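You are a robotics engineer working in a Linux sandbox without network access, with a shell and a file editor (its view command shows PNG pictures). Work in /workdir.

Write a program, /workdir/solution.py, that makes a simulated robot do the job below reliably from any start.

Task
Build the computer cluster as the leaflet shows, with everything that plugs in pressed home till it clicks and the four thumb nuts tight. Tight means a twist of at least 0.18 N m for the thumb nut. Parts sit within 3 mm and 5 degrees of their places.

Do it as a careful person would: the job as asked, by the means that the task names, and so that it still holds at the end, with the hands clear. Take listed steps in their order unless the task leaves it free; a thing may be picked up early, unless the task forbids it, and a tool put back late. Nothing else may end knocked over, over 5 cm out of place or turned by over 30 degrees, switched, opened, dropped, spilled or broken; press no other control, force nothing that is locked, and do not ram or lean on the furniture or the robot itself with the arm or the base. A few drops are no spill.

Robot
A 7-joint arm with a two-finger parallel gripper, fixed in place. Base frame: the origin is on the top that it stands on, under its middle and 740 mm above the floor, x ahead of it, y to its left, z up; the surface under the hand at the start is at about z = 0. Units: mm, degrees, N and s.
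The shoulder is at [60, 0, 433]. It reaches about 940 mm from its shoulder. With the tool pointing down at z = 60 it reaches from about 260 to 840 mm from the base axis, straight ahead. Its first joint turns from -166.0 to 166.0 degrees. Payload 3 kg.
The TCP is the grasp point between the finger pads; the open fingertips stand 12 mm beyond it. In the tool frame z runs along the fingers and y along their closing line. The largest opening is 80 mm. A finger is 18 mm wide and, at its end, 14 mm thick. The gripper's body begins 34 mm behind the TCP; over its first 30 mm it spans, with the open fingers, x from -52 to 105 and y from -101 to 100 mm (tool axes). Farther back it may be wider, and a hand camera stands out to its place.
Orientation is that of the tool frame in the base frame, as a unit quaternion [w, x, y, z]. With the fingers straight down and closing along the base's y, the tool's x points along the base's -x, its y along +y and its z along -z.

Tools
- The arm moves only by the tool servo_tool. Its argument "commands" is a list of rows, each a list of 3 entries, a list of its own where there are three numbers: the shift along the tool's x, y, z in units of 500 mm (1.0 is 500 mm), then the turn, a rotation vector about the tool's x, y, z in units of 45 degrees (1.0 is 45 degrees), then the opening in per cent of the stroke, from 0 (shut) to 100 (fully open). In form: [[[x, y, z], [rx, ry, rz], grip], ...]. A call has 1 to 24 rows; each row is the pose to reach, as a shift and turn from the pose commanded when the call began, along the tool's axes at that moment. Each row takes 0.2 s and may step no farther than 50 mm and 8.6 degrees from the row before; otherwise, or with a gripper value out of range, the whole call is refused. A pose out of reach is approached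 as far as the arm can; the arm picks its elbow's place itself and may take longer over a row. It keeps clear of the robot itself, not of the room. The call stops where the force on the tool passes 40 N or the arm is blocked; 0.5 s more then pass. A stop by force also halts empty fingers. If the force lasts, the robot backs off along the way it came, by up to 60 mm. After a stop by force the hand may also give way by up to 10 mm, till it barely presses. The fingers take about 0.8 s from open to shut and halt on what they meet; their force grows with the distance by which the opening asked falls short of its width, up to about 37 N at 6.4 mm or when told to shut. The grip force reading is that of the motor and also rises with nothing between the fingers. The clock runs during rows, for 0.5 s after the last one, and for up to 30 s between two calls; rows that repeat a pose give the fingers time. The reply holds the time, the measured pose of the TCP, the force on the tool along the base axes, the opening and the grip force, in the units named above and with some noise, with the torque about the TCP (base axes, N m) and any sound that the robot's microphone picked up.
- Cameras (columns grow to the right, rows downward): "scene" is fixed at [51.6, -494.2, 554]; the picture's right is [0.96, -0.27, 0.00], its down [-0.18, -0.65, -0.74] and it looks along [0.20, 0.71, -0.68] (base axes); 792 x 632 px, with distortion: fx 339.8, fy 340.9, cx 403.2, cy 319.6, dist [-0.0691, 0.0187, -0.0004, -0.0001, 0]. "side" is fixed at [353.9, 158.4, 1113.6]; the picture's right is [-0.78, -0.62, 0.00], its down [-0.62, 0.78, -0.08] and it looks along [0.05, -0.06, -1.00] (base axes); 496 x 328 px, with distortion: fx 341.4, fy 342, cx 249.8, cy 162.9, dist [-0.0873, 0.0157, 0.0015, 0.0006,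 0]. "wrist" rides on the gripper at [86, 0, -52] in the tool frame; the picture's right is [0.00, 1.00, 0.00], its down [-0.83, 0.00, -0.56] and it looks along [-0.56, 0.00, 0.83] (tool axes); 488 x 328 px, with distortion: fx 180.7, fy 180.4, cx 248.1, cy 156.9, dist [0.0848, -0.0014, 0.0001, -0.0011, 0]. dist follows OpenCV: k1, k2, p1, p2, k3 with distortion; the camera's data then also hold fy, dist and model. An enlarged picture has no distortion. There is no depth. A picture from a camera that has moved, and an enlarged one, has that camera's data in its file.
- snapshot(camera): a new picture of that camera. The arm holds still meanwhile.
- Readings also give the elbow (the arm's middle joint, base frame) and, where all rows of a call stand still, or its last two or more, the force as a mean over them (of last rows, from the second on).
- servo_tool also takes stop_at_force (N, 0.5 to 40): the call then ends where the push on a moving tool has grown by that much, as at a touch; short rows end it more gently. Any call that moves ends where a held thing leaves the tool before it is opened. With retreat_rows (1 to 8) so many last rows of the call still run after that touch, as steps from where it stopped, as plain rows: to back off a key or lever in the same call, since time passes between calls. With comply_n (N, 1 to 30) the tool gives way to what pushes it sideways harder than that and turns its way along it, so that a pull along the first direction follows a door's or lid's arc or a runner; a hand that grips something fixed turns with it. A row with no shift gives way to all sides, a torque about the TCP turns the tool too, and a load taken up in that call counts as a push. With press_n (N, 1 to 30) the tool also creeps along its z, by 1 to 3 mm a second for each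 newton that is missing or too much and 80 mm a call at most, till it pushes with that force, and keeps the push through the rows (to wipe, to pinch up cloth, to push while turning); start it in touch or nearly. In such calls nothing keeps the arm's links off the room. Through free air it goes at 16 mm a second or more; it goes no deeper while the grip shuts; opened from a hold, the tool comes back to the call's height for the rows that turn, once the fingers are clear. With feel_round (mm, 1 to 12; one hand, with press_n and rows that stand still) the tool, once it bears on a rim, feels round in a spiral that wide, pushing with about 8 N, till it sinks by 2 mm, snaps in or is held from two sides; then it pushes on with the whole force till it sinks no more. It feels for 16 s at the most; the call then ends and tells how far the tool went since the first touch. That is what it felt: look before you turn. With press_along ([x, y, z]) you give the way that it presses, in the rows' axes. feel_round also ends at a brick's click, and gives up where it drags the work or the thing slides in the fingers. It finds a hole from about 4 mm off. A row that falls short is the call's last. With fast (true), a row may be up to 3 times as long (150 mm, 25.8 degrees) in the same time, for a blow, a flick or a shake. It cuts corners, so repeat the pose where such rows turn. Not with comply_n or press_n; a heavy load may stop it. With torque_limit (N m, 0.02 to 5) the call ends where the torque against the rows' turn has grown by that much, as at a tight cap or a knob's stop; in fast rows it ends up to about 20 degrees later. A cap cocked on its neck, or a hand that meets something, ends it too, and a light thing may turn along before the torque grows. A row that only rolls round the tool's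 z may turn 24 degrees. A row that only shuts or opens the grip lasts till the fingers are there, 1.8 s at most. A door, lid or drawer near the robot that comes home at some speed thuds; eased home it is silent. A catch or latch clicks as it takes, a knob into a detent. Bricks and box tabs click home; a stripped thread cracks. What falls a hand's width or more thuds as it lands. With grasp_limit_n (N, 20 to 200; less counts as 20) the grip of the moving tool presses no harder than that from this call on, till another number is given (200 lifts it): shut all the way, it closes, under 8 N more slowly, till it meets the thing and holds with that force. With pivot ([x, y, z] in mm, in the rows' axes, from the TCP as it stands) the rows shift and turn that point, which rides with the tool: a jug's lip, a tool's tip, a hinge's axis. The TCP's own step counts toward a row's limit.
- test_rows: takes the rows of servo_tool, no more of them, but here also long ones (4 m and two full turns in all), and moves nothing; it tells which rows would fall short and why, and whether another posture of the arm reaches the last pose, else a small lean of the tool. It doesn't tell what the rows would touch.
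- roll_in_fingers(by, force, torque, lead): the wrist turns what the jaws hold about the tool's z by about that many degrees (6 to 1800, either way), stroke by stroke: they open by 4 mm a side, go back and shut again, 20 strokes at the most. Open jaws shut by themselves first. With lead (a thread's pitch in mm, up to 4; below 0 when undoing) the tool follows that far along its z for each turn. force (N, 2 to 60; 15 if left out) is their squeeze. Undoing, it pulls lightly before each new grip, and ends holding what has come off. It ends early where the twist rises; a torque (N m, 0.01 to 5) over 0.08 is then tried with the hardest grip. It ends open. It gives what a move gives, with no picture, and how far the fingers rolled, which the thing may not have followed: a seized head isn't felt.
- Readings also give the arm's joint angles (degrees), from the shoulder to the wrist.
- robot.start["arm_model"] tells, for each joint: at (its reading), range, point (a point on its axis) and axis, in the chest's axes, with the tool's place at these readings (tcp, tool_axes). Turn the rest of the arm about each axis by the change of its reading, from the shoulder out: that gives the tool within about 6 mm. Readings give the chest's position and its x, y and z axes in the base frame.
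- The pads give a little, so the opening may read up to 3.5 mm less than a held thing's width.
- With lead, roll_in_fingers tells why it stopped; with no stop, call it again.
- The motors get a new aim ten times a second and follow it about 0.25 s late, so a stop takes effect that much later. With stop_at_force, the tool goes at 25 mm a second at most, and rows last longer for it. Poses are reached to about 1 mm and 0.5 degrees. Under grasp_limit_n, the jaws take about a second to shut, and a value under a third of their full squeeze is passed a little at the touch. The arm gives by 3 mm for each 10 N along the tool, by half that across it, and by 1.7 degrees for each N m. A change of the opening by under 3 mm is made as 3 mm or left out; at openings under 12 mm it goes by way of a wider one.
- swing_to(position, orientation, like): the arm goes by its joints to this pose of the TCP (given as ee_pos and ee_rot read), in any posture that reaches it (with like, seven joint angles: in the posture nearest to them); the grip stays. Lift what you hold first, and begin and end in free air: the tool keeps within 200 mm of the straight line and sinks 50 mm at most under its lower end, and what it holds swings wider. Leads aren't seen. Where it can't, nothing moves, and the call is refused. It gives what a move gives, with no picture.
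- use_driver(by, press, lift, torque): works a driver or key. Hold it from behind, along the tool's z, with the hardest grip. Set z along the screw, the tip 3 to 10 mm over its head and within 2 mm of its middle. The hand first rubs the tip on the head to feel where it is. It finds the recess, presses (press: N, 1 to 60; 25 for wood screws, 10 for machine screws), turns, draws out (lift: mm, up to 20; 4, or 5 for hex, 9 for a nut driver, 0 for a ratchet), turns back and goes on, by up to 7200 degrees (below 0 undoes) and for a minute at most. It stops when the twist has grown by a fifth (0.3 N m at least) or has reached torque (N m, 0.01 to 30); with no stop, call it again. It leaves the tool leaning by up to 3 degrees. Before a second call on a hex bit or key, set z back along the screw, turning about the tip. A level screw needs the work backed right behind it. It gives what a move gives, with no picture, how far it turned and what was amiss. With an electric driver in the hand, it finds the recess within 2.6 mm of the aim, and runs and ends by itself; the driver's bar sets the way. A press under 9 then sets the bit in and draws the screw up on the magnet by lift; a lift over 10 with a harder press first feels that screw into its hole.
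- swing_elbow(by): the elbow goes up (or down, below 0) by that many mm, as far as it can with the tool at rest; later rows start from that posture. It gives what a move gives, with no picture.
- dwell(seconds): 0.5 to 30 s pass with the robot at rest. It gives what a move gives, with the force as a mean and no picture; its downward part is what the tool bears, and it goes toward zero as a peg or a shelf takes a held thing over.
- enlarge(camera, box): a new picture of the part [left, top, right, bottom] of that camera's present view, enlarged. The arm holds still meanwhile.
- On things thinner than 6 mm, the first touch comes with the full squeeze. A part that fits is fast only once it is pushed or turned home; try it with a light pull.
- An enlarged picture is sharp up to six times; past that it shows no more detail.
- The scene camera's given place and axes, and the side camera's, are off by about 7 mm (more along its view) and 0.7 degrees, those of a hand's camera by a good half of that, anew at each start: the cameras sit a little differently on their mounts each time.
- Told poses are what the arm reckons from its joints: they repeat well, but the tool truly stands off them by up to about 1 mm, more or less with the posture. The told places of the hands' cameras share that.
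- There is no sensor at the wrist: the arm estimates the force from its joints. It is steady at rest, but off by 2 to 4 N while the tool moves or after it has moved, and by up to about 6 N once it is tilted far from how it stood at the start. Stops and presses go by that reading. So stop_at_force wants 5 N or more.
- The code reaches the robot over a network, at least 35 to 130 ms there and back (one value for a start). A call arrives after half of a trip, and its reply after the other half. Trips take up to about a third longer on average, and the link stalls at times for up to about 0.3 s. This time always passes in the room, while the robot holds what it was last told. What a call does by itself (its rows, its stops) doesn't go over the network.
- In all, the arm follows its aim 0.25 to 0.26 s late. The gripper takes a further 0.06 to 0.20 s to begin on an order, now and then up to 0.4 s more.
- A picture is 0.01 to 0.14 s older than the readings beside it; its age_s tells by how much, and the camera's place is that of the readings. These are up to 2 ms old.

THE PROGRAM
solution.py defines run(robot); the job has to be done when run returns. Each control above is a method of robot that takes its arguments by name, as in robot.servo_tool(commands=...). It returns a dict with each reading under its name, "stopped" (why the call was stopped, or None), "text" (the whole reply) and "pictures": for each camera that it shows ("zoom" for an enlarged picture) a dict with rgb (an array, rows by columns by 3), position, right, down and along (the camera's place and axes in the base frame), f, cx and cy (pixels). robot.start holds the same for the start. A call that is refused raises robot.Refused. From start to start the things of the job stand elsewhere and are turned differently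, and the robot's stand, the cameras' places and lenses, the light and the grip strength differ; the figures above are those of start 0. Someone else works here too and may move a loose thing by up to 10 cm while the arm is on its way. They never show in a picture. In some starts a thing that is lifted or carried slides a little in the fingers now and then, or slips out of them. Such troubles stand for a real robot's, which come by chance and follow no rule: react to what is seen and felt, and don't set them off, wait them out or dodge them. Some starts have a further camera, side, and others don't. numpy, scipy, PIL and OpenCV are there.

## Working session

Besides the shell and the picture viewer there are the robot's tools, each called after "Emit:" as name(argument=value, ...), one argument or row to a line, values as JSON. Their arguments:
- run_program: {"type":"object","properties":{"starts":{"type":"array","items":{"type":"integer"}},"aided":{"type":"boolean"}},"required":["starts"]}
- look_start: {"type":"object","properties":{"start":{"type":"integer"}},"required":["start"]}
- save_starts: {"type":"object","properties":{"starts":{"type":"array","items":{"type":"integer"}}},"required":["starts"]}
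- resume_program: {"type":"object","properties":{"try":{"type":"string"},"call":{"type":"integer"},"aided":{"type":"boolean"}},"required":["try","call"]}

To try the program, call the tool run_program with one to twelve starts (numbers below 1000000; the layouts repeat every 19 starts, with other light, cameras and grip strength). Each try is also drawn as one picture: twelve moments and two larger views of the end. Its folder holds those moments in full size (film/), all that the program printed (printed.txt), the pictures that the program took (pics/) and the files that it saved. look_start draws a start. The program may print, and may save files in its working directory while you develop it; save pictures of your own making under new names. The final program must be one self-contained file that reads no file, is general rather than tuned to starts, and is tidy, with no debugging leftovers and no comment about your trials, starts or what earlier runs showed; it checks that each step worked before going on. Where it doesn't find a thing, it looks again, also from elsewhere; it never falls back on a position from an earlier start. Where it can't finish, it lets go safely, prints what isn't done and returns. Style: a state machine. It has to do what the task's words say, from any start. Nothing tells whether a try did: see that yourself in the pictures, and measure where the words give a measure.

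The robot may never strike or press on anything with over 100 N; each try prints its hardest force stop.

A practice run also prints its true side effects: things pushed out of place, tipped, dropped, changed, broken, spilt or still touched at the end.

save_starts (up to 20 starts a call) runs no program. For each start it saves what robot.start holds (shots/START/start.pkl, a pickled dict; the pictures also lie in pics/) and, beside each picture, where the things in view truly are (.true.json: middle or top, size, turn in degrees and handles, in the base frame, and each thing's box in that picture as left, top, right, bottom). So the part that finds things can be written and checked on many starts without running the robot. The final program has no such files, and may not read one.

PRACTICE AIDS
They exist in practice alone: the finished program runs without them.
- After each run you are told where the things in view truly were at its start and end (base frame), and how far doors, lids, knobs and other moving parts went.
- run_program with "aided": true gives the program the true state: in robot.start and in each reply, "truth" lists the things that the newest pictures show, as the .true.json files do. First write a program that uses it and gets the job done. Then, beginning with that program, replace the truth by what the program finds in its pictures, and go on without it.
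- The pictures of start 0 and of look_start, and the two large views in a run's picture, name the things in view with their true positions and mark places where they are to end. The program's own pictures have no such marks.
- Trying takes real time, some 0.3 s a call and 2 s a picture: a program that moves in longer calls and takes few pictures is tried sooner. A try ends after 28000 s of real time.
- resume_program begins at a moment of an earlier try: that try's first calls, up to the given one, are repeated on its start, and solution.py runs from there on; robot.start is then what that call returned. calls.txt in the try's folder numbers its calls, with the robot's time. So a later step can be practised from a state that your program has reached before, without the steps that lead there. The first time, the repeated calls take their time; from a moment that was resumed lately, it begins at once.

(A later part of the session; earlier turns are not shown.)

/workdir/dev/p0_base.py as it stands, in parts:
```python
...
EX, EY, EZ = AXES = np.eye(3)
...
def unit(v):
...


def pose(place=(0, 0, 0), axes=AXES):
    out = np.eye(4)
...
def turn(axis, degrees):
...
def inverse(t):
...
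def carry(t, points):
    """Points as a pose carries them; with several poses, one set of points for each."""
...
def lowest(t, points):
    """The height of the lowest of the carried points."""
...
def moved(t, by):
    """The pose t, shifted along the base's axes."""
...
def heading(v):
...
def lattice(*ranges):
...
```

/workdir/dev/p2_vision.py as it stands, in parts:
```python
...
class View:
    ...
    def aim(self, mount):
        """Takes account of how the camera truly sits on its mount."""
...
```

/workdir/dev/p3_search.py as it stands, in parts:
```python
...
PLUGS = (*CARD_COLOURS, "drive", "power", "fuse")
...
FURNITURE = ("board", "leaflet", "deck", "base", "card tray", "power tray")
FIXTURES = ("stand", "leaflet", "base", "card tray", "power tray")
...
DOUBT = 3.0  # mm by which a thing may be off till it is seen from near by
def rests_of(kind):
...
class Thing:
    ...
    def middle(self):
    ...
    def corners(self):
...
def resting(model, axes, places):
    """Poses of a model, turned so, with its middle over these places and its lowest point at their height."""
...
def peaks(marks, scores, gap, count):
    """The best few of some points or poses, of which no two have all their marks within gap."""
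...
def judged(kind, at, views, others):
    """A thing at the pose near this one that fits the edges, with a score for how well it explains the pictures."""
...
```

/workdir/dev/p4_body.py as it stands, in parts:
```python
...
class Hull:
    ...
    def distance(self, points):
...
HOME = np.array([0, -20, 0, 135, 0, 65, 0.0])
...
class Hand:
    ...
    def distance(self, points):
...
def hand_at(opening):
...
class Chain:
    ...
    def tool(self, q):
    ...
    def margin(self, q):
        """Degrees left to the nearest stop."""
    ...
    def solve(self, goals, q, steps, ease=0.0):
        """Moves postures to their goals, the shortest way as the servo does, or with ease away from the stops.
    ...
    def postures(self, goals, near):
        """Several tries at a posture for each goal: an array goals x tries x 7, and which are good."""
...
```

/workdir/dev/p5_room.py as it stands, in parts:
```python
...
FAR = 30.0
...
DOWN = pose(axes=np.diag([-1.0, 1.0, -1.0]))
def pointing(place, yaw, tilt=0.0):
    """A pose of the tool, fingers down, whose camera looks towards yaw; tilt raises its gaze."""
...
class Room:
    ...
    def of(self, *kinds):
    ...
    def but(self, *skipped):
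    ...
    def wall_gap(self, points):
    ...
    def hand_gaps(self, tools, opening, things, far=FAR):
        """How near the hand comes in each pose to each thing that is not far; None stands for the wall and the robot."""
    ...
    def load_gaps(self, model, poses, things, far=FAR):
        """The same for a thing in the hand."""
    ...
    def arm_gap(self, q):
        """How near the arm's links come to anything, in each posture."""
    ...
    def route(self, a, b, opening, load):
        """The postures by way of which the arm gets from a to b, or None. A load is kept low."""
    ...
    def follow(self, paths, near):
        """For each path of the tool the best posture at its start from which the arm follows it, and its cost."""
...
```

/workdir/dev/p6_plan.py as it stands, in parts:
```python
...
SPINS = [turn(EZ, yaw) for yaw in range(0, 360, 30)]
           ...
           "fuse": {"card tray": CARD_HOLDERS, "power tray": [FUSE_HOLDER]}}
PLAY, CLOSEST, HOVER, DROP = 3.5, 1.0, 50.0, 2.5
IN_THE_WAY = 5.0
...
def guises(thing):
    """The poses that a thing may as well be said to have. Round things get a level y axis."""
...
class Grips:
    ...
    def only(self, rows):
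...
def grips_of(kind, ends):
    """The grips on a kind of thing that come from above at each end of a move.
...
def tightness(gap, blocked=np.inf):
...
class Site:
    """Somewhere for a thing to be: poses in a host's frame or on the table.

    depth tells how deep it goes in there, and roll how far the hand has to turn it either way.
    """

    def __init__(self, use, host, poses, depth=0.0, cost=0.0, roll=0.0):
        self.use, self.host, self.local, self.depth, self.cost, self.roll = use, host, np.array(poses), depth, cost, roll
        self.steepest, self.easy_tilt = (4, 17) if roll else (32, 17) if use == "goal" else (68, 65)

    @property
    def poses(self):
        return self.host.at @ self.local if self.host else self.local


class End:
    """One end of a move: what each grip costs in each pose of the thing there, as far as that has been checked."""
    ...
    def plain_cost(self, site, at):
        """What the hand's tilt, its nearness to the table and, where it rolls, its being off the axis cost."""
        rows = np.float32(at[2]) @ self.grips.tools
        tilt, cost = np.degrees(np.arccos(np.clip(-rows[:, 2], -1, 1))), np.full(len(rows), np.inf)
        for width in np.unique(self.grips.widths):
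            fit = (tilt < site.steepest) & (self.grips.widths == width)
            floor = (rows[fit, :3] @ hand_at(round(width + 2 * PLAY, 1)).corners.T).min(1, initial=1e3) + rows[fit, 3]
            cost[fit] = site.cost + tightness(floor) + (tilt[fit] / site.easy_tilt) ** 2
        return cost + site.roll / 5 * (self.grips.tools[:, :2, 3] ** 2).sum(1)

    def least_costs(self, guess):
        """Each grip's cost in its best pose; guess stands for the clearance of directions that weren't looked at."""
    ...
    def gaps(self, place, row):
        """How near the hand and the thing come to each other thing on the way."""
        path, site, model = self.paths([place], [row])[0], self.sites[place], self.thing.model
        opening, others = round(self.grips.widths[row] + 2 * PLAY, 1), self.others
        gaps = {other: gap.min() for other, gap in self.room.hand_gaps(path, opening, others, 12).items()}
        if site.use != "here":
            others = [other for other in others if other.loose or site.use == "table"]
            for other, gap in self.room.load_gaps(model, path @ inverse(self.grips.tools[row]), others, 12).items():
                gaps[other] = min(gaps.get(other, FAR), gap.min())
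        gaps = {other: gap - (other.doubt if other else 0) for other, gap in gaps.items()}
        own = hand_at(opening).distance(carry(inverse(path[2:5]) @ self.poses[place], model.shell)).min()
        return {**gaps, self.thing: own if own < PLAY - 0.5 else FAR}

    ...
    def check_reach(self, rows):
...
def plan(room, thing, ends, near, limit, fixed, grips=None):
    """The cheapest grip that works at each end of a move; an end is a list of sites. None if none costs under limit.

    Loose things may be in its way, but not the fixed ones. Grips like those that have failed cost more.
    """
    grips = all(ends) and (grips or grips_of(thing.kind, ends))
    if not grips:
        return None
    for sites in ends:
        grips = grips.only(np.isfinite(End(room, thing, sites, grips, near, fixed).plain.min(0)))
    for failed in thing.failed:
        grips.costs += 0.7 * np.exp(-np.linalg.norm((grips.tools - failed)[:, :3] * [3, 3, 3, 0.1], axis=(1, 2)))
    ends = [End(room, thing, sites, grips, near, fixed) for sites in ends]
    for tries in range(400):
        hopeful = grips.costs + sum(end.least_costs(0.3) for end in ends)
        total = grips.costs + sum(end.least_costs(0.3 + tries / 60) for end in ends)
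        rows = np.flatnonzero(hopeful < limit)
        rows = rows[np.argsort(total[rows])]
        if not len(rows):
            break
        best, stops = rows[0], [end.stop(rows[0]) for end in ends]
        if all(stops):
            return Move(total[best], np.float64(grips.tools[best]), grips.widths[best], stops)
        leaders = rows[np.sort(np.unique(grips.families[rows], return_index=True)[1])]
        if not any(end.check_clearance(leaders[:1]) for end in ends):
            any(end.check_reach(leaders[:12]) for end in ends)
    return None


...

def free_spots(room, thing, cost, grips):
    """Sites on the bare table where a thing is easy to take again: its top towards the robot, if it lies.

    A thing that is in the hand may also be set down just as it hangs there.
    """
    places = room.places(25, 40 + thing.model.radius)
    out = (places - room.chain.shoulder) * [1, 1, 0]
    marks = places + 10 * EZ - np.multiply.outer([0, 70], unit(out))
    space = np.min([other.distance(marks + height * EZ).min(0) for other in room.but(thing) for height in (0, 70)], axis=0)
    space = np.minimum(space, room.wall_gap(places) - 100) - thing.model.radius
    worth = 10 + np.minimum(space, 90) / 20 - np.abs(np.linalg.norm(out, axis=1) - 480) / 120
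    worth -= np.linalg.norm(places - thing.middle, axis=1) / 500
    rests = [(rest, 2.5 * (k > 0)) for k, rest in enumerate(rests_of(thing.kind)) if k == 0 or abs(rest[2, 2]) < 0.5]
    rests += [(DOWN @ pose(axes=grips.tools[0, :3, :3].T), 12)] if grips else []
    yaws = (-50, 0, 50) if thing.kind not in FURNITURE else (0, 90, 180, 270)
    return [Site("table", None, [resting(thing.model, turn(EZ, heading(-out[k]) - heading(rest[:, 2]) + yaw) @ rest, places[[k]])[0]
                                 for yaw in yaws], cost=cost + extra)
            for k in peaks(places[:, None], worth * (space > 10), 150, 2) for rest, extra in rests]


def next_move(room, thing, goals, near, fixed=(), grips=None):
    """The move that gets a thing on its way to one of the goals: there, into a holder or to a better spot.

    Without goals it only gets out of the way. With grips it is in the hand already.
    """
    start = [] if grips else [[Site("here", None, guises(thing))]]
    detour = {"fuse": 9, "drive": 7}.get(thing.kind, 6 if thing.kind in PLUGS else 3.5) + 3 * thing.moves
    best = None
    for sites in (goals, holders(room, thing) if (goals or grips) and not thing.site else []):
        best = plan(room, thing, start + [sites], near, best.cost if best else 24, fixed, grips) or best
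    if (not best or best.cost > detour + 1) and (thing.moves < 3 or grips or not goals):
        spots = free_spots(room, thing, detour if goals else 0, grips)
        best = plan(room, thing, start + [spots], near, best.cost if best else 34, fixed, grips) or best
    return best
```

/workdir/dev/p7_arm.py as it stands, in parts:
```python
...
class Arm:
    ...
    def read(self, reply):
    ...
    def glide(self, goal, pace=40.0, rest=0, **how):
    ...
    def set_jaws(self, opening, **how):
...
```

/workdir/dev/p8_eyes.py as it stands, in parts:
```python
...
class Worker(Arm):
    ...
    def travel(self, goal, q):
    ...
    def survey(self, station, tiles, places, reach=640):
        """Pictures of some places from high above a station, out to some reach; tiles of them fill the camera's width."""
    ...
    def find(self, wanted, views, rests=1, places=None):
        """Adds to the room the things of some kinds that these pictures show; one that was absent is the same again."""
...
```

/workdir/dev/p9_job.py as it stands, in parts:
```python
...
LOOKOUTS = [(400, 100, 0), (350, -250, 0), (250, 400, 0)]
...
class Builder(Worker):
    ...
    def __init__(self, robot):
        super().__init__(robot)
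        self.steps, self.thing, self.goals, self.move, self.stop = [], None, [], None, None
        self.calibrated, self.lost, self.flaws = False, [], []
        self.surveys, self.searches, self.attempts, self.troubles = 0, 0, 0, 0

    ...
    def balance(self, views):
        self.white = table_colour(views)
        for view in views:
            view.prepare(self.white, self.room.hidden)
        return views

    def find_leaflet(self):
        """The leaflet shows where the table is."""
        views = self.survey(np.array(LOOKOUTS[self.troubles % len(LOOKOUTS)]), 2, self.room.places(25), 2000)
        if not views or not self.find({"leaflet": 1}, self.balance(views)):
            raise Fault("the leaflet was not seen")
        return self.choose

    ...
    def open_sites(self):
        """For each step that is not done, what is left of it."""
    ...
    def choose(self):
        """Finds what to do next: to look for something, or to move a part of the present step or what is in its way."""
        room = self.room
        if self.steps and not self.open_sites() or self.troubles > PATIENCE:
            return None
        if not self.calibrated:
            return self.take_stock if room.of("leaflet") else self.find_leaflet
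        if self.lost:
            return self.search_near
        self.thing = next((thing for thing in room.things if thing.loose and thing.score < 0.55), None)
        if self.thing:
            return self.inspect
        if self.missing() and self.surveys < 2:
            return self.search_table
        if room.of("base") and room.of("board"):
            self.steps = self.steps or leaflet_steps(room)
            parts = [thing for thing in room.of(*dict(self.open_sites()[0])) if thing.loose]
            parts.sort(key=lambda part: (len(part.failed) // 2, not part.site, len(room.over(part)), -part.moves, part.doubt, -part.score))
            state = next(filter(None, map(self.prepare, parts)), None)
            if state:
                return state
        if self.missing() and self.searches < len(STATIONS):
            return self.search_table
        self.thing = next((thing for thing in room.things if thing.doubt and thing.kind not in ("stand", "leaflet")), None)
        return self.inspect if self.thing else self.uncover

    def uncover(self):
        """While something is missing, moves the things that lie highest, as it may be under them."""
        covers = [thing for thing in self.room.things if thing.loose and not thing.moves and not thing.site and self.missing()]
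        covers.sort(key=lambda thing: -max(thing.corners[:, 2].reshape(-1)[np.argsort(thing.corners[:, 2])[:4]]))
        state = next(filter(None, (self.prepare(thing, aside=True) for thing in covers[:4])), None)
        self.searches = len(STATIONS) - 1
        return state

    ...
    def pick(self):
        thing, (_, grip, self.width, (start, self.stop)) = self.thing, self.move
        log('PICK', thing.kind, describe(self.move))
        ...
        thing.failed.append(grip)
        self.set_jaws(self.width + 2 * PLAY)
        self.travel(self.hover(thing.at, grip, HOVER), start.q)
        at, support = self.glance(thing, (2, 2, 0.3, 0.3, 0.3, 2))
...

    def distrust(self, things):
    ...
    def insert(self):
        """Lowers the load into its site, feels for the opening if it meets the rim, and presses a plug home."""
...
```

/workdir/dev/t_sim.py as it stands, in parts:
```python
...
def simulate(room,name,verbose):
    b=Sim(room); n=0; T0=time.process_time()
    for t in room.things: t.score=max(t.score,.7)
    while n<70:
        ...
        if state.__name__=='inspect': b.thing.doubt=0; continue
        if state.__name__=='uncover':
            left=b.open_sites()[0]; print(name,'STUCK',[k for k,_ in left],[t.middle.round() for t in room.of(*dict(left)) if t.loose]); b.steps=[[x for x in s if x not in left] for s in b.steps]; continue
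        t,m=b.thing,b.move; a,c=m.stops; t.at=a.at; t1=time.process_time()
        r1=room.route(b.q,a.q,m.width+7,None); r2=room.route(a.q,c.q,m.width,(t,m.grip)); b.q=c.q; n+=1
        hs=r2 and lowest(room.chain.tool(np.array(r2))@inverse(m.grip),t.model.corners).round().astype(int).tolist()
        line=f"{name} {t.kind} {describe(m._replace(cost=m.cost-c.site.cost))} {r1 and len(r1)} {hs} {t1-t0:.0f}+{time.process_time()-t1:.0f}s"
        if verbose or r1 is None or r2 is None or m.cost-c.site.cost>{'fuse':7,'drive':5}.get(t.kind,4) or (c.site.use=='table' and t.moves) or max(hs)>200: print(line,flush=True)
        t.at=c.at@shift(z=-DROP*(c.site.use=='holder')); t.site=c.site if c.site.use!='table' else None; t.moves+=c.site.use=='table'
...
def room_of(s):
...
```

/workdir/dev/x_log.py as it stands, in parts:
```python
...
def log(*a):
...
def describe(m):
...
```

```bash
cd /workdir/dev; cat >> devlib.py <<'E'
def why(room,t,sites,n=10,here=True):
    ends=[[Site("here",None,guises(t))],sites]
    g=grips_of(t.kind,ends)
    for sites in ends:
        g=g.only(np.isfinite(End(room,t,sites,g,HOME,()).plain.min(0))); print('grips',len(g.costs),'fam',len(set(g.families)))
    E=[End(room,t,s,g,HOME,()) for s in ends]
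    tot=g.costs+sum(e.least_costs(.3) for e in E)
    rows=np.argsort(tot); lead=rows[np.sort(np.unique(g.families[rows],return_index=True)[1])]
    for e in E: e.check_reach(lead)
    for r in lead[:n]:
        out=f'{tot[r]:.1f} w{g.widths[r]:.0f} {g.tools[r][:3,3].round()}'
        for e in E:
            p=e.cost[:,r].argmin(); gp=e.gaps(p,r); tool=e.poses[p]@g.tools[r]
            out+=f' | tilt {np.degrees(np.arccos(-tool[2,2])):.0f} eff {e.effort[p,r]:.1f} '+str({(k.kind if k else None):round(float(v),1) for k,v in gp.items() if v<3})
        print(out)
E
python3 - <<'E'
s=open('t_sim.py').read()
s=s.replace("        r1=room.route(","        if os.environ.get('WHY')==t.kind and t.site and c.site.use=='table': why(room,t,b.goals); return\n        r1=room.route(")
open('t_sim.py','w').write(s)
E
WHY=fuse python3 t_sim.py q 14 | tail -13; sed -n '75,178p' p3_search.py
```

```text
14 fuse 7.9 w18 tcp[-13   0  12] -> holder 50° [ 349. -503.    3.] -40° [ 368. -327.   16.] 2 [52, 63] 0+0s
grips 5453 fam 26
grips 5453 fam 26
1.8 w7 [ 0.  0. 10.] | tilt 0 eff 0.2 {'power tray': -0.1, 'spacer': -10.1} | tilt 0 eff 0.7 {'board': 1.8, 'base': -3.8, 'blue': 2.4, 'purple': 2.4, 'drive': -2.0}
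1.9 w7 [ 0.  0. 11.] | tilt 5 eff 0.1 {'power tray': -0.1, 'spacer': -9.2} | tilt 5 eff 2.1 {None: -19.7, 'board': 1.8, 'base': 1.0, 'blue': 0.5, 'purple': 0.5, 'drive': -2.0}
1.9 w7 [ 0.  0. 11.] | tilt 5 eff 0.4 {'power tray': -0.1, 'spacer': -9.2} | tilt 5 eff 0.6 {'board': 1.8, 'base': -2.7, 'blue': 0.5, 'purple': 0.5, 'drive': -2.0}
2.2 w7 [ 0.  0. 10.] | tilt 10 eff 0.1 {'power tray': -0.1, 'spacer': -9.8} | tilt 10 eff 2.1 {None: -3.5, 'board': 1.8, 'blue': -1.9, 'purple': -1.9, 'drive': -2.0}
2.2 w7 [ 0.  0. 10.] | tilt 10 eff 0.5 {'power tray': -0.1, 'spacer': -9.8} | tilt 10 eff 0.6 {'board': 1.8, 'base': -2.6, 'blue': -1.9, 'purple': -1.9, 'drive': -2.0}
2.2 w18 [ 0.  0. 10.] | tilt 0 eff 0.3 {'power tray': -0.3, 'spacer': 0.9} | tilt 0 eff 1.5 {None: -5.3, 'board': -1.7, 'base': -10.4}
2.3 w18 [ 0.  0. 11.] | tilt 5 eff 0.1 {'power tray': -0.3} | tilt 5 eff 1.0 {None: -4.9, 'board': -1.3, 'base': -14.8}
2.3 w18 [ 0.  0. 11.] | tilt 5 eff 0.3 {'power tray': -0.3} | tilt 5 eff 0.7 {None: -4.9, 'board': -1.3, 'base': -14.8}
2.6 w18 [-1.  0. 10.] | tilt 10 eff 0.3 {'power tray': -0.3} | tilt 10 eff 0.7 {None: -3.9, 'board': -2.5, 'base': -20.3}
2.6 w18 [ 1.  0. 10.] | tilt 10 eff 0.1 {'power tray': -0.3} | tilt 10 eff 0.6 {None: -3.9, 'board': -2.5, 'base': -20.3}

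def tried(kind, rests, places, views, grain, samples):
    """A pose for each rest, heading and place, and how well each explains the pictures."""
    model = MODELS[kind]
    poses = [resting(model, axes, places) for rest in rests for axes in headings(kind, rest, grain)]
    return np.array(poses), np.array([likeness(model, like, views, grain, samples) for like in poses])


def peaks(marks, scores, gap, count):
    """The best few of some points or poses, of which no two have all their marks within gap."""
    left, found = np.argsort(-scores)[:min(3000, (scores > 0).sum())], []
    while len(found) < count and len(left):
        found.append(left[0])
        left = left[np.linalg.norm(marks[left] - marks[left[0]], axis=-1).max(-1) > gap]
    return found


def sightings(kind, rests, places, views, count):
    """The places where something most like this kind of thing shows; places gives places at a step."""
    grain = grain_of(kind)
    places = places(2.6 * grain)
    scores = np.max([likeness(MODELS[kind], resting(MODELS[kind], axes, places), views, 3 * grain, 8)
                     for rest in rests for axes in headings(kind, rest, 5 * grain)], axis=0)
    places = places[np.argsort(-scores)[:min(600, (scores > 0.2 * scores.max()).sum())]]
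    places = (places[:, None] + 0.65 * grain * lattice([-1, 1], [-1, 1], [0])).reshape(-1, 3)
    if not len(places):
        return places
    scores = tried(kind, rests, places, views, 1.3 * grain, 30)[1].max(0)
    return places[peaks(places[:, None], scores, 0.6 * MODELS[kind].radius + 6, count)]


def oddness(kind, poses):
    """How unlikely poses are for a thing at rest: sunk into the table, high up, tilted or turned over."""
    foot = lowest(poses, MODELS[kind].shell[::3])
    leans = np.degrees(np.arccos((poses[:, 2, :3] @ np.array([rest[2, :3] for rest in rests_of(kind)]).T).clip(-1, 1)))
    return 0.02 * np.maximum(-foot - 1, 0) + 0.001 * (np.abs(foot) + leans.min(1) + leans[:, 0].clip(0, 70))


def judged(kind, at, views, others):
    """A thing at the pose near this one that fits the edges, with a score for how well it explains the pictures."""
    model, near = MODELS[kind], [other for other in others if other.distance(carry(at, MODELS[kind].middle)) < 60]
    doubt = (30, 30, 0.3, 0.1, 0.1, 30) if kind in FIXTURES else (30, 30, 30, 8, 8, 30)
    covers = [other for other in near if other.kind not in FURNITURE or other.site]
    at, support = fit(model, at, views, doubt, 0.5 * grain_of(kind) + 1, covers, shift(*carry(at, model.middle)))
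    sunk = max([0] + [-other.distance(carry(at, model.shell[::3])).min() - 2.5 for other in near])
    colour = likeness(model, at[None], views, 0.4 * grain_of(kind), 90)[0]
    return Thing(kind, at, np.sqrt(colour * support) - oddness(kind, at[None])[0] - 0.02 * sunk)


def recognise(kind, rests, place, views, others):
    """The thing of this kind, in or near one of these rests, that best explains what shows round a place."""
    model, grain, small = MODELS[kind], grain_of(kind), kind not in FURNITURE
    views = [view for view in views if view.shows(place, 1.2 * model.radius)]
    ground = grounded(place[None], others if small else [])
    places = ground + lattice(*[np.arange(-2, 3) * grain] * 2, [0, 7, 14, 21] if small else [0])
    scatter = (grain, grain, 4, 9, 9, 7) if small else (grain / 2, grain / 2, 0.01, 0.01, 0.01, 400 / model.radius)
    poses, scores = tried(kind, rests, places, views, grain, 40)
    poses, scores, found = poses.reshape(-1, 4, 4), scores.ravel(), [Thing(kind, shift(*(place - model.middle)), 0.0)]
    for k in peaks(carry(poses, model.corners[::7]), scores, 3.5 * grain, 4):
        if scores[k] > max(0.8 * scores.max(), 0.1):
            at = polish(model, poses[k], views, scatter, 0.7 * grain, lambda trials: oddness(kind, trials))
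            found.append(judged(kind, at, views, others))
    return best_of(found)


def levelled(thing):
    """The thing's pose, laid flat on the table if it nearly lies so."""
    up = max((rest[2, :3] for rest in rests_of(thing.kind)), key=lambda up: up @ thing.at[2, :3])
    lean = Rotation.align_vectors([EZ], [thing.at[:3, :3] @ up])[0]
    at = pose(axes=lean.as_matrix() @ thing.at[:3, :3])
    at = moved(at, thing.middle - carry(at, thing.model.middle))
    foot, slight = lowest(at, thing.model.corners), np.degrees(lean.magnitude()) < min(5, 100 / thing.model.radius)
    if thing.kind in FURNITURE:
        return at if slight else thing.at
    return moved(at, -foot / 2 * EZ) if slight and abs(foot + 0.3) < 0.9 else thing.at


def best_of(things):
    return max(things, key=lambda thing: thing.score)


def reconsidered(thing, views, others):
    """The thing, or one of its kind in another rest where that explains the pictures better."""
    rests = rests_of(thing.kind)
    if thing.score > SURE or len(rests) == 1:
        return thing
    return best_of([thing, recognise(thing.kind, rests, thing.middle, views, others)])


def hunt(wanted, rests, places, views, others):
    """The likeliest things of some kinds that look alike; wanted tells how many of each, rests how many rests to try."""
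    total, found = sum(wanted.values()), []
    sites = np.vstack([sightings(kind, rests_of(kind)[:rests], places, views, 2 * count + 1) for kind, count in wanted.items()])
    for k in peaks(sites[:, None], np.arange(len(sites), 0, -1), 12, len(sites)):
        if sum(thing.score > SURE for thing in found) < total:
            new = best_of([recognise(kind, rests_of(kind)[:rests], sites[k], views, others) for kind in wanted])
            twins = [thing for thing in found if np.linalg.norm(thing.middle - new.middle) < 0.6 * new.model.radius]
            found = [thing for thing in found if thing not in twins] + [best_of([new, *twins])]
    found = [reconsidered(thing, views, others) for thing in sorted(found, key=lambda thing: -thing.score)[:total + 1]]
    found.sort(key=lambda thing: -thing.score)
    log('hunt', [(t.kind, t.middle.round().tolist(), round(float(t.score), 2)) for t in found])
    return [thing for kind, count in wanted.items() for thing in [t for t in found if t.kind == kind and t.score > FAINT][:count]]
```

```bash
cd /workdir/dev; cat > /tmp/t4.py <<'E'
import sys; sys.path.insert(0,'/workdir/dev')
import t_sim, devlib
from t_sim import *
def why2(room,t,goals):
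    pickle.dump([(x.kind,x.at,x.site and x.site.use,x.doubt) for x in room.things],open('/tmp/st.pkl','wb'))
    n=[0]; old=End.gaps
    def gaps(self,p,r):
        n[0]+=1; return old(self,p,r)
    End.gaps=gaps
    for near in (HOME,):
        n[0]=0; m=plan(room,t,[[Site("here",None,guises(t))],goals],near,24,(t,)); print(m and describe(m),n, m and [s.blockers for s in m.stops])
    ends=[[Site("here",None,guises(t))],goals]; g=grips_of('fuse',ends)
    E=[End(room,t,s,g,HOME,()) for s in ends]
    tl=np.degrees(np.arctan2(g.tools[:,0,2]+g.tools[:,1,2],-g.tools[:,2,2])).round()
    for w in (6.8,):
      for T in (-15,-10,-5,0,5,10,15):
        rows=np.flatnonzero((abs(g.widths-w)<.1)&(tl==T)&(g.costs<3)&(g.tools[:,2,3]>13))
        for p in (0,1):
            v=[E[1].gaps(p,r) for r in rows[::2]]; k=np.argmax([min(x.values()) for x in v])
            print(w,T,p,g.tools[rows[::2][k]][:3,3].round(),g.costs[rows[::2][k]].round(1),{(a.kind if a else None):round(float(b),1) for a,b in v[k].items() if b<5})
t_sim.why=why2; os.environ['WHY']='fuse'; simulate(room_of(14),14,False)
E
python3 /tmp/t4.py | tail -15
```

```text
None [400] None
6.8 -15 0 [ 0.  5. 22.] 1.8 {'purple': 2.4, 'drive': 1.0}
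6.8 -15 1 [  0. -14.  14.] 2.0 {None: -24.8, 'stand': -6.1, 'board': 1.8, 'base': -3.5, 'purple': 1.4, 'drive': -2.0}
6.8 -10 0 [ 0.  2. 23.] 2.3 {'purple': 3.7, 'drive': 1.2}
6.8 -10 1 [  0. -14.  17.] 2.4 {None: -20.0, 'stand': -2.3, 'board': 2.9, 'base': 2.2, 'purple': 1.6, 'drive': -1.2}
6.8 -5 0 [ 0.  5. 22.] 2.1 {'purple': 3.2, 'drive': 1.0}
6.8 -5 1 [  0. -14.  18.] 2.4 {None: -20.2, 'stand': 4.1, 'board': 4.7, 'purple': 2.2, 'drive': -0.7}
6.8 0 0 [ 0.  5. 23.] 2.9 {'base': 5.0, 'drive': 1.3}
6.8 0 1 [  0. -16.  14.] 2.9 {None: -19.1, 'board': 1.6, 'base': 4.0, 'blue': 4.6, 'purple': -0.7, 'drive': 1.0}
6.8 5 0 [ 0.  7. 22.] 2.4 {'base': 1.3, 'purple': 4.4, 'drive': 0.7}
6.8 5 1 [  0. -16.  16.] 3.0 {None: -3.5, 'board': 3.0, 'base': 0.1, 'purple': -2.3, 'drive': 2.4}
6.8 10 0 [ 0.  7. 21.] 1.9 {'base': -2.5, 'drive': 0.2}
6.8 10 1 [ 0. -5. 23.] 2.8 {None: 4.3, 'purple': 2.8, 'drive': 1.3}
6.8 15 0 [ 0. 12. 19.] 2.1 {'board': 4.5, 'base': -3.8, 'purple': 2.6, 'drive': -0.8}
6.8 15 1 [ 0. -7. 22.] 2.3 {'base': 1.2, 'purple': 2.4, 'drive': 1.2}
```

```bash
cd /workdir/dev; python3 - <<'E'
s=open('p6_plan.py').read()
def rep(a,b):
    global s
    assert s.count(a)==1,(a,s.count(a)); s=s.replace(a,b)
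rep('''    depth tells how deep it goes in there, and roll how far the hand has to turn it either way.
''','''    depth tells how deep it goes in there, roll how far the hand has to turn it either way, and play how far
    each finger stands off it when the jaws are open.
''')
rep('''if use == "goal" else (68, 65)
''','''if use == "goal" else (68, 65)
        self.play = PLAY / 2 if host and not roll else PLAY
''')
rep("hand_at(round(width + 2 * PLAY, 1))","hand_at(round(width + 2 * site.play, 1))")
rep("round(self.grips.widths[row] + 2 * PLAY, 1)","round(self.grips.widths[row] + 2 * site.play, 1)")
rep("own if own < PLAY - 0.5 else FAR","own if own < site.play - 0.5 else FAR")
rep("for tries in range(400):","for tries in range(1000):")
rep('''def free_spots(''','''def handiness(room, thing, places):
    """How good places on the table are for taking a thing, and how much space it has there."""
    out = (places - room.chain.shoulder) * [1, 1, 0]
    marks = places + 10 * EZ - np.multiply.outer([0, 70], unit(out))
    space = np.min([other.distance(marks + height * EZ).min(0) for other in room.but(thing) for height in (0, 70)], axis=0)
    space = np.minimum(space, room.wall_gap(places) - 100) - thing.model.radius
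    return 10 + np.minimum(space, 90) / 20 - np.abs(np.linalg.norm(out, axis=1) - 480) / 120, space


def free_spots(''')
rep('''    out = (places - room.chain.shoulder) * [1, 1, 0]
    marks = places + 10 * EZ - np.multiply.outer([0, 70], unit(out))
    space = np.min([other.distance(marks + height * EZ).min(0) for other in room.but(thing) for height in (0, 70)], axis=0)
    space = np.minimum(space, room.wall_gap(places) - 100) - thing.model.radius
    worth = 10 + np.minimum(space, 90) / 20 - np.abs(np.linalg.norm(out, axis=1) - 480) / 120
    worth -=''','''    worth, space = handiness(room, thing, places)
    worth -=''')
rep("heading(-out[k]) - heading(rest[:, 2]) + yaw) @ rest, places[[k]])[0]\n                                 for yaw in yaws], cost=cost + extra)",
    "inward[k] - heading(rest[:, 2]) + yaw) @ rest, places[[k]])[0]\n                                 for yaw in yaws], cost=cost + extra)")
rep('''    yaws = (-50, 0, 50) if thing.kind not in FURNITURE else (0, 90, 180, 270)
''','''    yaws = (-50, 0, 50) if thing.kind not in FURNITURE else (0, 90, 180, 270)
    inward = heading((room.chain.shoulder - places).T)
''')
s=s.rstrip('\n')+'''


def plan_push(room, thing, near):
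    """A way for the shut fingers to slide a thing to a handier place: the tool's path and its first posture, or None."""
    hand, others, points = hand_at(0.0), room.but(thing), carry(thing.at, thing.model.shell)
    paths, costs, foot = [], [], thing.middle * [1, 1, 0]
    for way in carry(np.array(SPINS), [EX])[:, 0]:
        places = np.outer(np.linspace(0, PUSH, 5), way)
        gaps = room.load_gaps(thing.model, np.array([moved(thing.at, by) for by in places]), others).values()
        if all(gap.min() > min(gap[0] - 1, 2) for gap in gaps):
            for roll, lean in lattice([0, 90, 180, 270], [0, 15, 30]):
                tool = turn(np.cross(foot - room.chain.shoulder, EZ), lean) @ pointing(0 * EZ, heading(way) + roll)
                tool = moved(tool, foot + (max(points[:, 2].min(), 0) + 2 - lowest(tool, hand.corners)) * EZ)
                while hand.distance(carry(inverse(tool), points)).min() < 4:
                    tool = moved(tool, -2 * way)
                paths.append([moved(tool, by) for by in (HOVER * EZ, 20 * EZ, *places)])
                costs.append(lean / 30 - handiness(room, thing, foot + places[-1:])[0][0])
    if not paths:
        return None
    paths = np.array(paths)
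    gaps = np.min([*room.hand_gaps(paths.reshape(-1, 4, 4), 0.0, others).values()], axis=0).reshape(len(paths), -1)
    q, effort = room.follow(paths[:, ::2], near)
    costs += tightness(gaps.min(1)) + 0.4 * effort
    return (paths[costs.argmin()], q[costs.argmin()]) if costs.min() < np.inf else None


'''
rep("PLAY, CLOSEST, HOVER, DROP = 3.5, 1.0, 50.0, 2.5","PLAY, CLOSEST, HOVER, DROP, PUSH = 3.5, 1.0, 50.0, 2.5, 50.0")
open('p6_plan.py','w').write(s)

s=open('p9_job.py').read()
rep('''        self.calibrated, self.lost, self.flaws = False, [], []
''','''        self.calibrated, self.first_views, self.lost, self.flaws = False, [], [], []
''')
rep('''        views = self.survey(np.array(LOOKOUTS[self.troubles % len(LOOKOUTS)]), 2, self.room.places(25), 2000)
        if not views or not self.find({"leaflet": 1}, self.balance(views)):''','''        self.first_views = self.survey(np.array(LOOKOUTS[self.troubles % len(LOOKOUTS)]), 2, self.room.places(25), 2000)
        if not self.first_views or not self.find({"leaflet": 1}, self.balance(self.first_views)):''')
rep('''        for view in views:
            view.aim(self.mount)
''','''        for view in views + self.first_views:
            view.aim(self.mount)
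        leaflet, = self.room.of("leaflet")
        for _ in range(2):
            leaflet.at = judged("leaflet", leaflet.at, self.first_views, []).at
            log('leaflet', leaflet.at[:3, 3], heading(leaflet.at[:, 0]), judged("leaflet", leaflet.at, self.first_views, []).score)
        self.first_views = []
''')
rep('''        return self.inspect if self.thing else self.uncover
''','''        return self.inspect if self.thing else self.push

    def push(self):
        """Slides a part that can't be taken where it lies some way aside."""
        wanted = dict(self.open_sites()[0]) if self.steps else {}
        for self.thing in [thing for thing in self.room.of(*wanted) if thing.loose and not thing.site and thing.moves < 6]:
            path, q = plan_push(self.room, self.thing, self.q) or (None, None)
            if q is not None:
                self.thing.moves += 1
                self.set_jaws(0)
                self.travel(path[0], q)
                if not self.glide(path[2], 10, stop_at_force=8)["stopped"]:
                    self.glide(path[-1], 5, stop_at_force=10)
                    self.thing.at = moved(self.thing.at, 0.9 * (self.tool - path[2])[:3, 3])
                self.glide(moved(self.tool, 0.15 * (path[2] - path[-1])[:3, 3] + HOVER * EZ), 15)
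                self.distrust([self.thing, *self.room.near(self.thing, 20)])
                return self.choose
        return self.uncover
''')
rep('''        covers.sort(key=lambda thing: -max(thing.corners[:, 2].reshape(-1)[np.argsort(thing.corners[:, 2])[:4]]))''',
    '''        covers.sort(key=lambda thing: -np.sort(thing.corners[:, 2])[3])''')
rep('''        self.set_jaws(self.width + 2 * PLAY)
        log('opened\'''','''        self.set_jaws(self.width + 2 * site.play)
        log('opened\'''')
open('p9_job.py','w').write(s)

s=open('t_sim.py').read()
rep("        if state.__name__=='uncover':\n","""        if state.__name__=='push':
            t=next((t for t in room.of(*dict(b.open_sites()[0])) if t.loose and t.moves<6),None); r=t and plan_push(room,t,b.q)
            if r:
                d=(r[0][-1]-r[0][2])[:3,3]; print(name,'PUSH',t.kind,t.middle.round(),d.round(),r[0][0][:3,2].round(2),f'{time.process_time()-t0:.0f}s'); t.at=moved(t.at,d); t.moves+=1; continue
""")
rep("or max(hs)>200","or max(hs+[0])>500")
open('t_sim.py','w').write(s)
E
(timeout 550 python3 t_sim.py q 9 1 4 10 > /tmp/simA.txt 2>&1 &) ; timeout 550 python3 t_sim.py q 11 12 14 15 > /tmp/simB.txt 2>&1; sleep 10; cat /tmp/simA.txt /tmp/simB.txt | grep -v -E "(red|blue|yellow|purple) 4\.. w44" | cut -c1-130
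```

```text
9 drive 5.0 w29 tcp[11  0 27] -> holder 50° [ 61. 535.   5.] -40° [364. 255.  17.] 3 [95, 39, 64] 1+1s
9 drive 7.1 w29 tcp[16  0 22] -> holder -25° [372. 197.   5.] 65° [365. 399.  17.] 3 [98, 45, 64] 1+0s
9 fuse 8.6 w18 tcp[-13   0  15] -> holder 50° [  97. -527.    3.] -40° [429. 350.  17.] 2 [130, 245, 437, 64] 0+6s
9 moves 36 staged 6 53s
1 red 1.2 w36 tcp[16  0 18] -> table 0° [ 89. 486.   4.] 0° [ 89. 486.   4.] 1 [] 1+0s
1 red 5.7 w44 tcp[19  0 34] -> holder 40° [ 89. 486.   4.] -50° [428. 450.  17.] 2 [43, 32, 30, 64] 1+0s
1 blue 1.0 w36 tcp[16  0 18] -> table 0° [ 89. 486.   4.] 0° [ 89. 486.   4.] 1 [] 1+0s
1 blue 1.0 w36 tcp[16  0 18] -> table 0° [ 89. 486.   4.] 0° [ 89. 486.   4.] 1 [] 1+0s
1 PUSH blue [ 75. 475.   8.] [-50.   0.   0.] [ 0.  0. -1.] 2s
1 PUSH blue [ 25. 475.   8.] [-50.   0.   0.] [ 0.  0. -1.] 2s
1 PUSH blue [-25. 475.   8.] [50.  0.  0.] [ 0.  0. -1.] 2s
1 STUCK ['blue'] [array([ 25., 475.,   8.])]
1 drive 5.1 w29 tcp[-12   0  27] -> holder 50° [199. 574.   5.] -40° [364. 353.  16.] 3 [48, 64] 0+0s
1 STUCK ['drive'] []
1 fuse 7.9 w18 tcp[14  0  7] -> table 38° [369.   0.   3.] 40° [228. 451.   3.] 5 [84, 58, 107, 60, 50] 1+1s
1 fuse 7.3 w18 tcp[14  0 11] -> holder -35° [228. 451.   3.] 55° [ 368. -226.   16.] 2 [104, 54, 102, 68, 74, 64] 0+2s
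1 STUCK ['spacer'] []
1 moves 32 staged 10 47s
4 STUCK ['purple'] [array([530., 674.,   8.])]
4 drive 1.4 w29 tcp[12  0 15] -> table 0° [ 87. 484.   5.] 0° [ 87. 484.   5.] 1 [] 0+0s
4 drive 2.0 w29 tcp[12  0 15] -> table 0° [ 87. 484.   5.] 0° [ 87. 484.   5.] 1 [] 1+0s
4 PUSH drive [ 75. 475.   5.] [-50.   0.   0.] [ 0.  0. -1.] 1s
4 PUSH drive [ 25. 475.   5.] [-50.   0.   0.] [ 0.  0. -1.] 1s
4 PUSH drive [-25. 475.   5.] [50.  0.  0.] [ 0.  0. -1.] 1s
4 STUCK ['drive'] [array([ 25., 475.,   5.])]
4 fuse 8.8 w18 tcp[-14   0  13] -> holder 50° [ 347. -134.    2.] -40° [368. -27.  16.] 3 [52, 50, 52, 62] 0+1s
4 moves 33 staged 10 74s
10 drive 5.1 w42 tcp[11  2 15] -> table -13° [182. 251.   6.] -10° [  64. -535.    5.] 2 [130, 109, 60, 60, 50] 1+1s
10 yellow 4.4 w36 tcp[23  0 18] -> table 13° [449. 214.   7.] 0° [165. 484.   4.] 3 [50] 2+0s
10 fuse 8.0 w18 tcp[-13   0  12] -> holder 50° [ 273. -503.    3.] -40° [ 368. -327.   15.] 2 [52, 51, 73, 63] 0+0s
10 moves 36 staged 6 47s
11 drive 1.5 w29 tcp[12  0 15] -> table 0° [ 87. 484.   5.] 0° [188. 557.   5.] 2 [50] 1+0s
11 drive 2.1 w29 tcp[12  0 15] -> table 0° [ 76. 390.   5.] 0° [112. 484.   5.] 2 [50] 1+0s
11 fuse 9.0 w18 tcp[-13   0  15] -> holder 48° [393. 204.   3.] -40° [ 369. -126.   17.] 3 [49, 102, 114, 144, 64] 1+5s
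11 nut 4.8 w25 tcp[ 6  0 21] -> table -35° [ 406. -162.   12.] 55° [ 300. -275.    0.] 3 [48, 50] 0+0s
11 STUCK ['nut'] []
11 moves 39 staged 10 65s
12 PUSH fuse [ 609. -211.    2.] [43. 25.  0.] [ 0.  0. -1.] 2s
12 STUCK ['fuse'] [array([ 653., -186.,    2.])]
12 moves 31 staged 4 45s
14 board 4.2 w13 tcp[-32   4  17] -> goal 5° [ 87. 293.  -0.] 5° [284.  50.  15.] 2 [49, 56, 107, 139] 1+0s
14 fuse 7.9 w18 tcp[-13   0  12] -> holder 50° [ 349. -503.    3.] -40° [ 368. -327.   16.] 2 [52, 63] 0+0s
14 power 4.9 w38 tcp[16  0 13] -> holder 56° [ 399. -117.   14.] -35° [ 422. -327.   16.] 4 [153, 63] 1+1s
14 moves 36 staged 6 60s
15 blue 5.6 w44 tcp[22  0  4] -> table -19° [631.   8.   3.] -20° [567. 320.   4.] 3 [50] 3+0s
15 fuse 7.4 w18 tcp[14  0 11] -> holder -35° [428. 324.   3.] 55° [ 172. -292.   16.] 2 [104, 52, 105, 64] 0+2s
15 moves 40 staged 10 93s
```

```bash
cd /workdir/dev; cat > /tmp/t5.py <<'E'
import sys; sys.path.insert(0,'/workdir/dev')
from t_sim import *
room=room_of(1); C=room.chain
room.things=[t for t in room.things if t.kind in('base','stand','leaflet')]
def test(place,yaw,tilt):
    tool=pointing(np.array(place,float),yaw,tilt); path=[moved(tool,h*EZ) for h in (50,14,0)]
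    q,good=C.postures([path[0]],HOME); q=q[0]; print(place,yaw,tilt,'tool z',tool[:3,2].round(2),'cam',tool[:3,0].round(2))
    q0=q.copy(); ok=good[0].copy()
    for p in path[1:]: q,there=C.solve(np.tile(p,(5,1,1)),q,4); ok&=there
    for k in range(5): print('   ',good[0,k],ok[k],q0[k].round(),C.margin(q0)[k].round(),C.margin(q)[k].round(),room.arm_gap(q)[k].round())
for yaw in (88,38,138): test((75,460,12),yaw,50)
E
python3 /tmp/t5.py
```

```text
(75, 460, 12) 88 50 tool z [ 0.03  0.77 -0.64] cam [-0.02 -0.64 -0.77]
    False False [ 164.  -99. -127.  150.    1.  -33. -106.] 0.0 0.0 5.0
    False False [126.  62. -30. 154.  -1. -33.  35.] 0.0 0.0 -52.0
    False False [   3.   79.   51.  141. -164.   48.  100.] 0.0 0.0 -21.0
    False False [ 50.  62.  30. 154.   1. -33. -35.] 0.0 0.0 -12.0
    False False [ 125.   42.  -28.  141.  164.   47. -156.] 0.0 0.0 18.0
(75, 460, 12) 38 50 tool z [ 0.6   0.47 -0.64] cam [-0.51 -0.4  -0.77]
    True True [-18. -72. 141. 140.  41. -16.  66.] 17.0 17.0 -54.0
    False False [164.  74. -46. 144.  16. -15.  90.] 0.0 0.0 -50.0
    True True [ 132.   45.  -31.  133. -108.   27. -180.] 29.0 34.0 -21.0
    False False [161.  72. -37. 139.  49. -17.  58.] 3.0 5.0 -57.0
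    False False [164.  79. -42. 118. 140.  -9. -31.] 0.0 1.0 -48.0
(75, 460, 12) 138 50 tool z [-0.57  0.51 -0.64] cam [ 0.48 -0.43 -0.77]
    True True [  57.   40.   20.  133.  110.   35. -176.] 33.0 28.0 15.0
    True True [ 14.  72.  39. 141. -41. -17. -66.] 16.0 16.0 9.0
    True True [  11.   79.   42.  119. -139.   -8.   29.] 20.0 12.0 -28.0
    True True [   6.   81.   59.  141.   40.  -17. -143.] 16.0 12.0 15.0
    True True [  44.   45.   32.  132.  108.   27. -180.] 29.0 23.0 15.0
```

```bash
cd /workdir/dev; python3 - <<'E'
s=open('p6_plan.py').read()
def rep(a,b):
    global s
    assert s.count(a)==1,(a,s.count(a)); s=s.replace(a,b)
old=s[s.index('def handiness('):s.index('def next_move(')]
new='''def handiness(room, things, places):
    """How good places on the table are for taking something from among these things, and the space there."""
    out = (places - room.chain.shoulder) * [1, 1, 0]
    marks = places + 10 * EZ - np.multiply.outer([0, 70], unit(out))
    space = np.min([thing.distance(marks + height * EZ).min(0) for thing in things for height in (0, 70)], axis=0)
    space = np.minimum(space, room.wall_gap(places) - 100)
    return 10 + np.minimum(space, 120) / 20 - np.abs(np.linalg.norm(out, axis=1) - 510) / 120, space


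def handy_poses(room, thing, rest, place):
    """Poses of a thing at a place; a plug-in part that lies is turned so that the hand can come at it aslant."""
    poses = np.array([resting(thing.model, spin @ rest, place[None])[0] for spin in SPINS])
    if thing.kind not in PLUGS or abs(rest[2, 2]) > 0.5:
        return poses[::3]
    paths = np.array([[pointing(place + height * EZ, heading(at[:, 2]), -50) for height in (70, 15)] for at in poses])
    gaps = np.min([*room.hand_gaps(paths[:, 1], 50, room.but(thing)).values()], axis=0)
    cost = room.follow(paths, HOME)[1] + tightness(gaps - 10, IN_THE_WAY)
    return poses[np.argsort(cost)[:max(1, min(3, (cost < cost.min() + 1).sum()))]]


def free_spots(room, thing, cost, grips):
    """Sites on the bare table where a thing is easy to take again; in the hand it may also be set down as it hangs."""
    places = room.places(25, 40 + thing.model.radius)
    (worth, space), way = handiness(room, room.but(thing), places), np.linalg.norm(places - thing.middle, axis=1)
    worth = (worth - way / 500) * (space > thing.model.radius + 10) * (way > 60 * thing.moves)
    rests = [(rest, 2.5 * (k > 0)) for k, rest in enumerate(rests_of(thing.kind)) if k == 0 or abs(rest[2, 2]) < 0.5]
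    rests += [(DOWN @ pose(axes=grips.tools[0, :3, :3].T), 12)] if grips else []
    return [Site("table", None, handy_poses(room, thing, rest, places[k]), cost=cost + extra)
            for k in peaks(places[:, None], worth, 150, 2) for rest, extra in rests]


'''
rep(old,new)
rep("handiness(room, thing, foot + places[-1:])","handiness(room, room.of(*FIXTURES[:3]), foot + places[-1:])")
open('p6_plan.py','w').write(s)
s=open('p9_job.py').read()
rep("        self.first_views = []\n","        leaflet.doubt, self.first_views = DOUBT / 2, []\n")
open('p9_job.py','w').write(s)
E
cat > /tmp/t6.py <<'E'
import sys; sys.path.insert(0,'/workdir/dev')
from t_sim import *
import devlib
room=room_of(4); t,=room.of('purple'); room.things=[x for x in room.things if x.kind!='yellow']
f=room.follow
def follow(p,n):
    q,c=f(p,n); print(len(p),np.isfinite(c).sum()); return q,c
room.follow=follow
r=plan_push(room,t,HOME); print(r and (r[0][[2,-1]].round(2),r[1]))
E
python3 /tmp/t6.py
```

```text
108 30
None
```

```bash
cd /workdir/dev; cat >> /tmp/t6.py <<'E'
def follow(p,n):
    q,c=f(p,n)
    for k in np.flatnonzero(np.isfinite(c))[::2]: print((p[k,-1]-p[k,1])[:3,3].round(),p[k,0,:3,2].round(1),p[k,0,:3,0].round(1),{(a.kind if a else None):round(float(b.min())) for a,b in room.hand_gaps(p[k],0.,room.but(t)).items() if b.min()<4})
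    return q,c
room.follow=follow
r=plan_push(room,t,HOME)
E
python3 /tmp/t6.py
```

```text
108 30
None
[50.  0.  0.] [ 0.3  0.4 -0.9] [-1.   0.1 -0.3] {'leaflet': -9, 'card tray': -5, 'drive': -9}
[50.  0.  0.] [ 0.3  0.4 -0.9] [ 1.  -0.1  0.3] {'leaflet': -9, 'card tray': -5, 'drive': -9}
[43. 25.  0.] [ 0.3  0.4 -0.9] [-0.8 -0.4 -0.5] {'leaflet': -20, 'card tray': -1}
[43. 25.  0.] [ 0.3  0.4 -0.9] [0.8 0.4 0.5] {'leaflet': -20}
[25. 43.  0.] [ 0.3  0.4 -0.9] [-0.4 -0.8 -0.5] {'leaflet': -23, 'card tray': -4, 'blue': 1, 'drive': -6}
[25. 43.  0.] [ 0.3  0.4 -0.9] [0.4 0.8 0.5] {'leaflet': -23}
[ 0. 50.  0.] [ 0.3  0.4 -0.9] [ 0.1 -0.9 -0.4] {'leaflet': -21, 'card tray': -2}
[ 0. 50.  0.] [ 0.3  0.4 -0.9] [ 1.  -0.1  0.3] {'leaflet': -9, 'blue': -3}
[ 0. 50.  0.] [ 0.1  0.2 -1. ] [-1.   0.  -0.1] {'leaflet': -3}
[-25.  43.   0.] [ 0.3  0.4 -0.9] [ 0.5 -0.8 -0.2] {'leaflet': -33, 'card tray': -7, 'drive': -12}
[-25.  43.   0.] [ 0.3  0.4 -0.9] [-0.5  0.8  0.2] {'leaflet': -10, 'card tray': -7, 'drive': -12}
[ 25. -43.   0.] [ 0.3  0.4 -0.9] [-0.5  0.8  0.2] {'card tray': -7, 'drive': -8}
[ 25. -43.   0.] [ 0.3  0.4 -0.9] [ 0.5 -0.8 -0.2] {'leaflet': -17, 'card tray': -7, 'drive': -8}
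[ 43. -25.   0.] [ 0.3  0.4 -0.9] [-0.9  0.5 -0. ] {'card tray': -8, 'drive': -12}
[ 43. -25.   0.] [ 0.3  0.4 -0.9] [ 0.9 -0.5  0. ] {'leaflet': -11, 'card tray': -8, 'drive': -12}
```

```bash
cd /workdir/dev; sed -i 's/    for t in room.things: t.score=max(t.score,.7)/    for t in room.things: t.score=max(t.score,.7); t.doubt=1.5 if t.kind=="leaflet" else t.doubt/' t_sim.py; (timeout 550 python3 t_sim.py q 9 1 4 10 > /tmp/simA.txt 2>&1 &) ; timeout 550 python3 t_sim.py q 11 12 14 15 > /tmp/simB.txt 2>&1; sleep 10; cat /tmp/simA.txt /tmp/simB.txt | grep -v -E "(red|blue|yellow|purple) 4\.. w44" | cut -c1-130
```

```text
9 drive 6.9 w29 tcp[16  0 22] -> holder -25° [372. 197.   5.] 65° [365. 399.  17.] 3 [98, 45, 64] 1+1s
9 fuse 8.6 w18 tcp[-13   0  15] -> holder 50° [  97. -523.    3.] -40° [429. 302.  17.] 2 [102, 52, 437, 192, 49, 64] 0+6s
9 moves 36 staged 6 58s
1 STUCK ['drive'] []
1 fuse 7.8 w18 tcp[14  0  7] -> table 38° [369.   0.   3.] 40° [172. 500.   3.] 5 [129, 126, 107, 50] 2+3s
1 fuse 7.2 w18 tcp[14  0 11] -> holder -35° [172. 500.   3.] 55° [ 368. -226.   16.] 2 [322, 104, 64] 0+3s
1 STUCK ['spacer'] []
1 moves 31 staged 4 51s
4 fuse 8.8 w18 tcp[-14   0  13] -> holder 50° [ 347. -134.    2.] -40° [368. -27.  16.] 2 [52, 50, 52, 62] 1+0s
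4 moves 36 staged 6 54s
10 yellow 4.2 w36 tcp[23  0 18] -> table 13° [449. 214.   7.] 0° [158. 500.   4.] 3 [50] 3+0s
10 fuse 8.0 w18 tcp[-13   0  12] -> holder 50° [  72. -523.    3.] -40° [ 368. -327.   15.] 2 [52, 73, 63] 0+0s
10 moves 35 staged 5 58s
11 drive 5.2 w42 tcp[11 -2 15] -> table -20° [419. 737.   5.] -20° [ 87. 492.   5.] 3 [50] 2+0s
11 fuse 8.7 w18 tcp[-13   0  15] -> holder 48° [393. 204.   3.] -40° [ 369. -126.   17.] 3 [323, 98, 64] 1+4s
11 nut 5.0 w25 tcp[ 6  0 21] -> table -35° [ 406. -162.   12.] 55° [100. 500.   0.] 3 [181, 175, 179, 50] 0+4s
11 STUCK ['nut'] []
11 moves 37 staged 8 73s
12 PUSH fuse [ 609. -211.    2.] [43. 25.  0.] [ 0.  0. -1.] 3s
12 STUCK ['fuse'] [array([ 653., -186.,    2.])]
12 moves 31 staged 4 63s
14 board 4.2 w13 tcp[-32   4  17] -> goal 5° [ 87. 293.  -0.] 5° [284.  50.  15.] 2 [49, 56, 107, 139] 1+1s
14 fuse 7.6 w18 tcp[-13   0  12] -> holder 50° [222. 475.   3.] -40° [ 368. -327.   16.] 2 [184, 245, 322, 63] 0+3s
14 power 4.9 w38 tcp[16  0 13] -> holder 56° [ 399. -117.   14.] -35° [ 422. -327.   16.] 4 [153, 63] 1+1s
14 moves 36 staged 6 74s
15 blue 5.0 w44 tcp[22  0  4] -> table -19° [631.   8.   3.] -20° [516. 340.   4.] 3 [55, 55, 50] 4+1s
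15 fuse 7.2 w18 tcp[14  0 11] -> holder -35° [422. 352.   3.] 55° [ 172. -292.   16.] 2 [223, 102, 56, 64] 0+4s
15 moves 40 staged 10 95s
```

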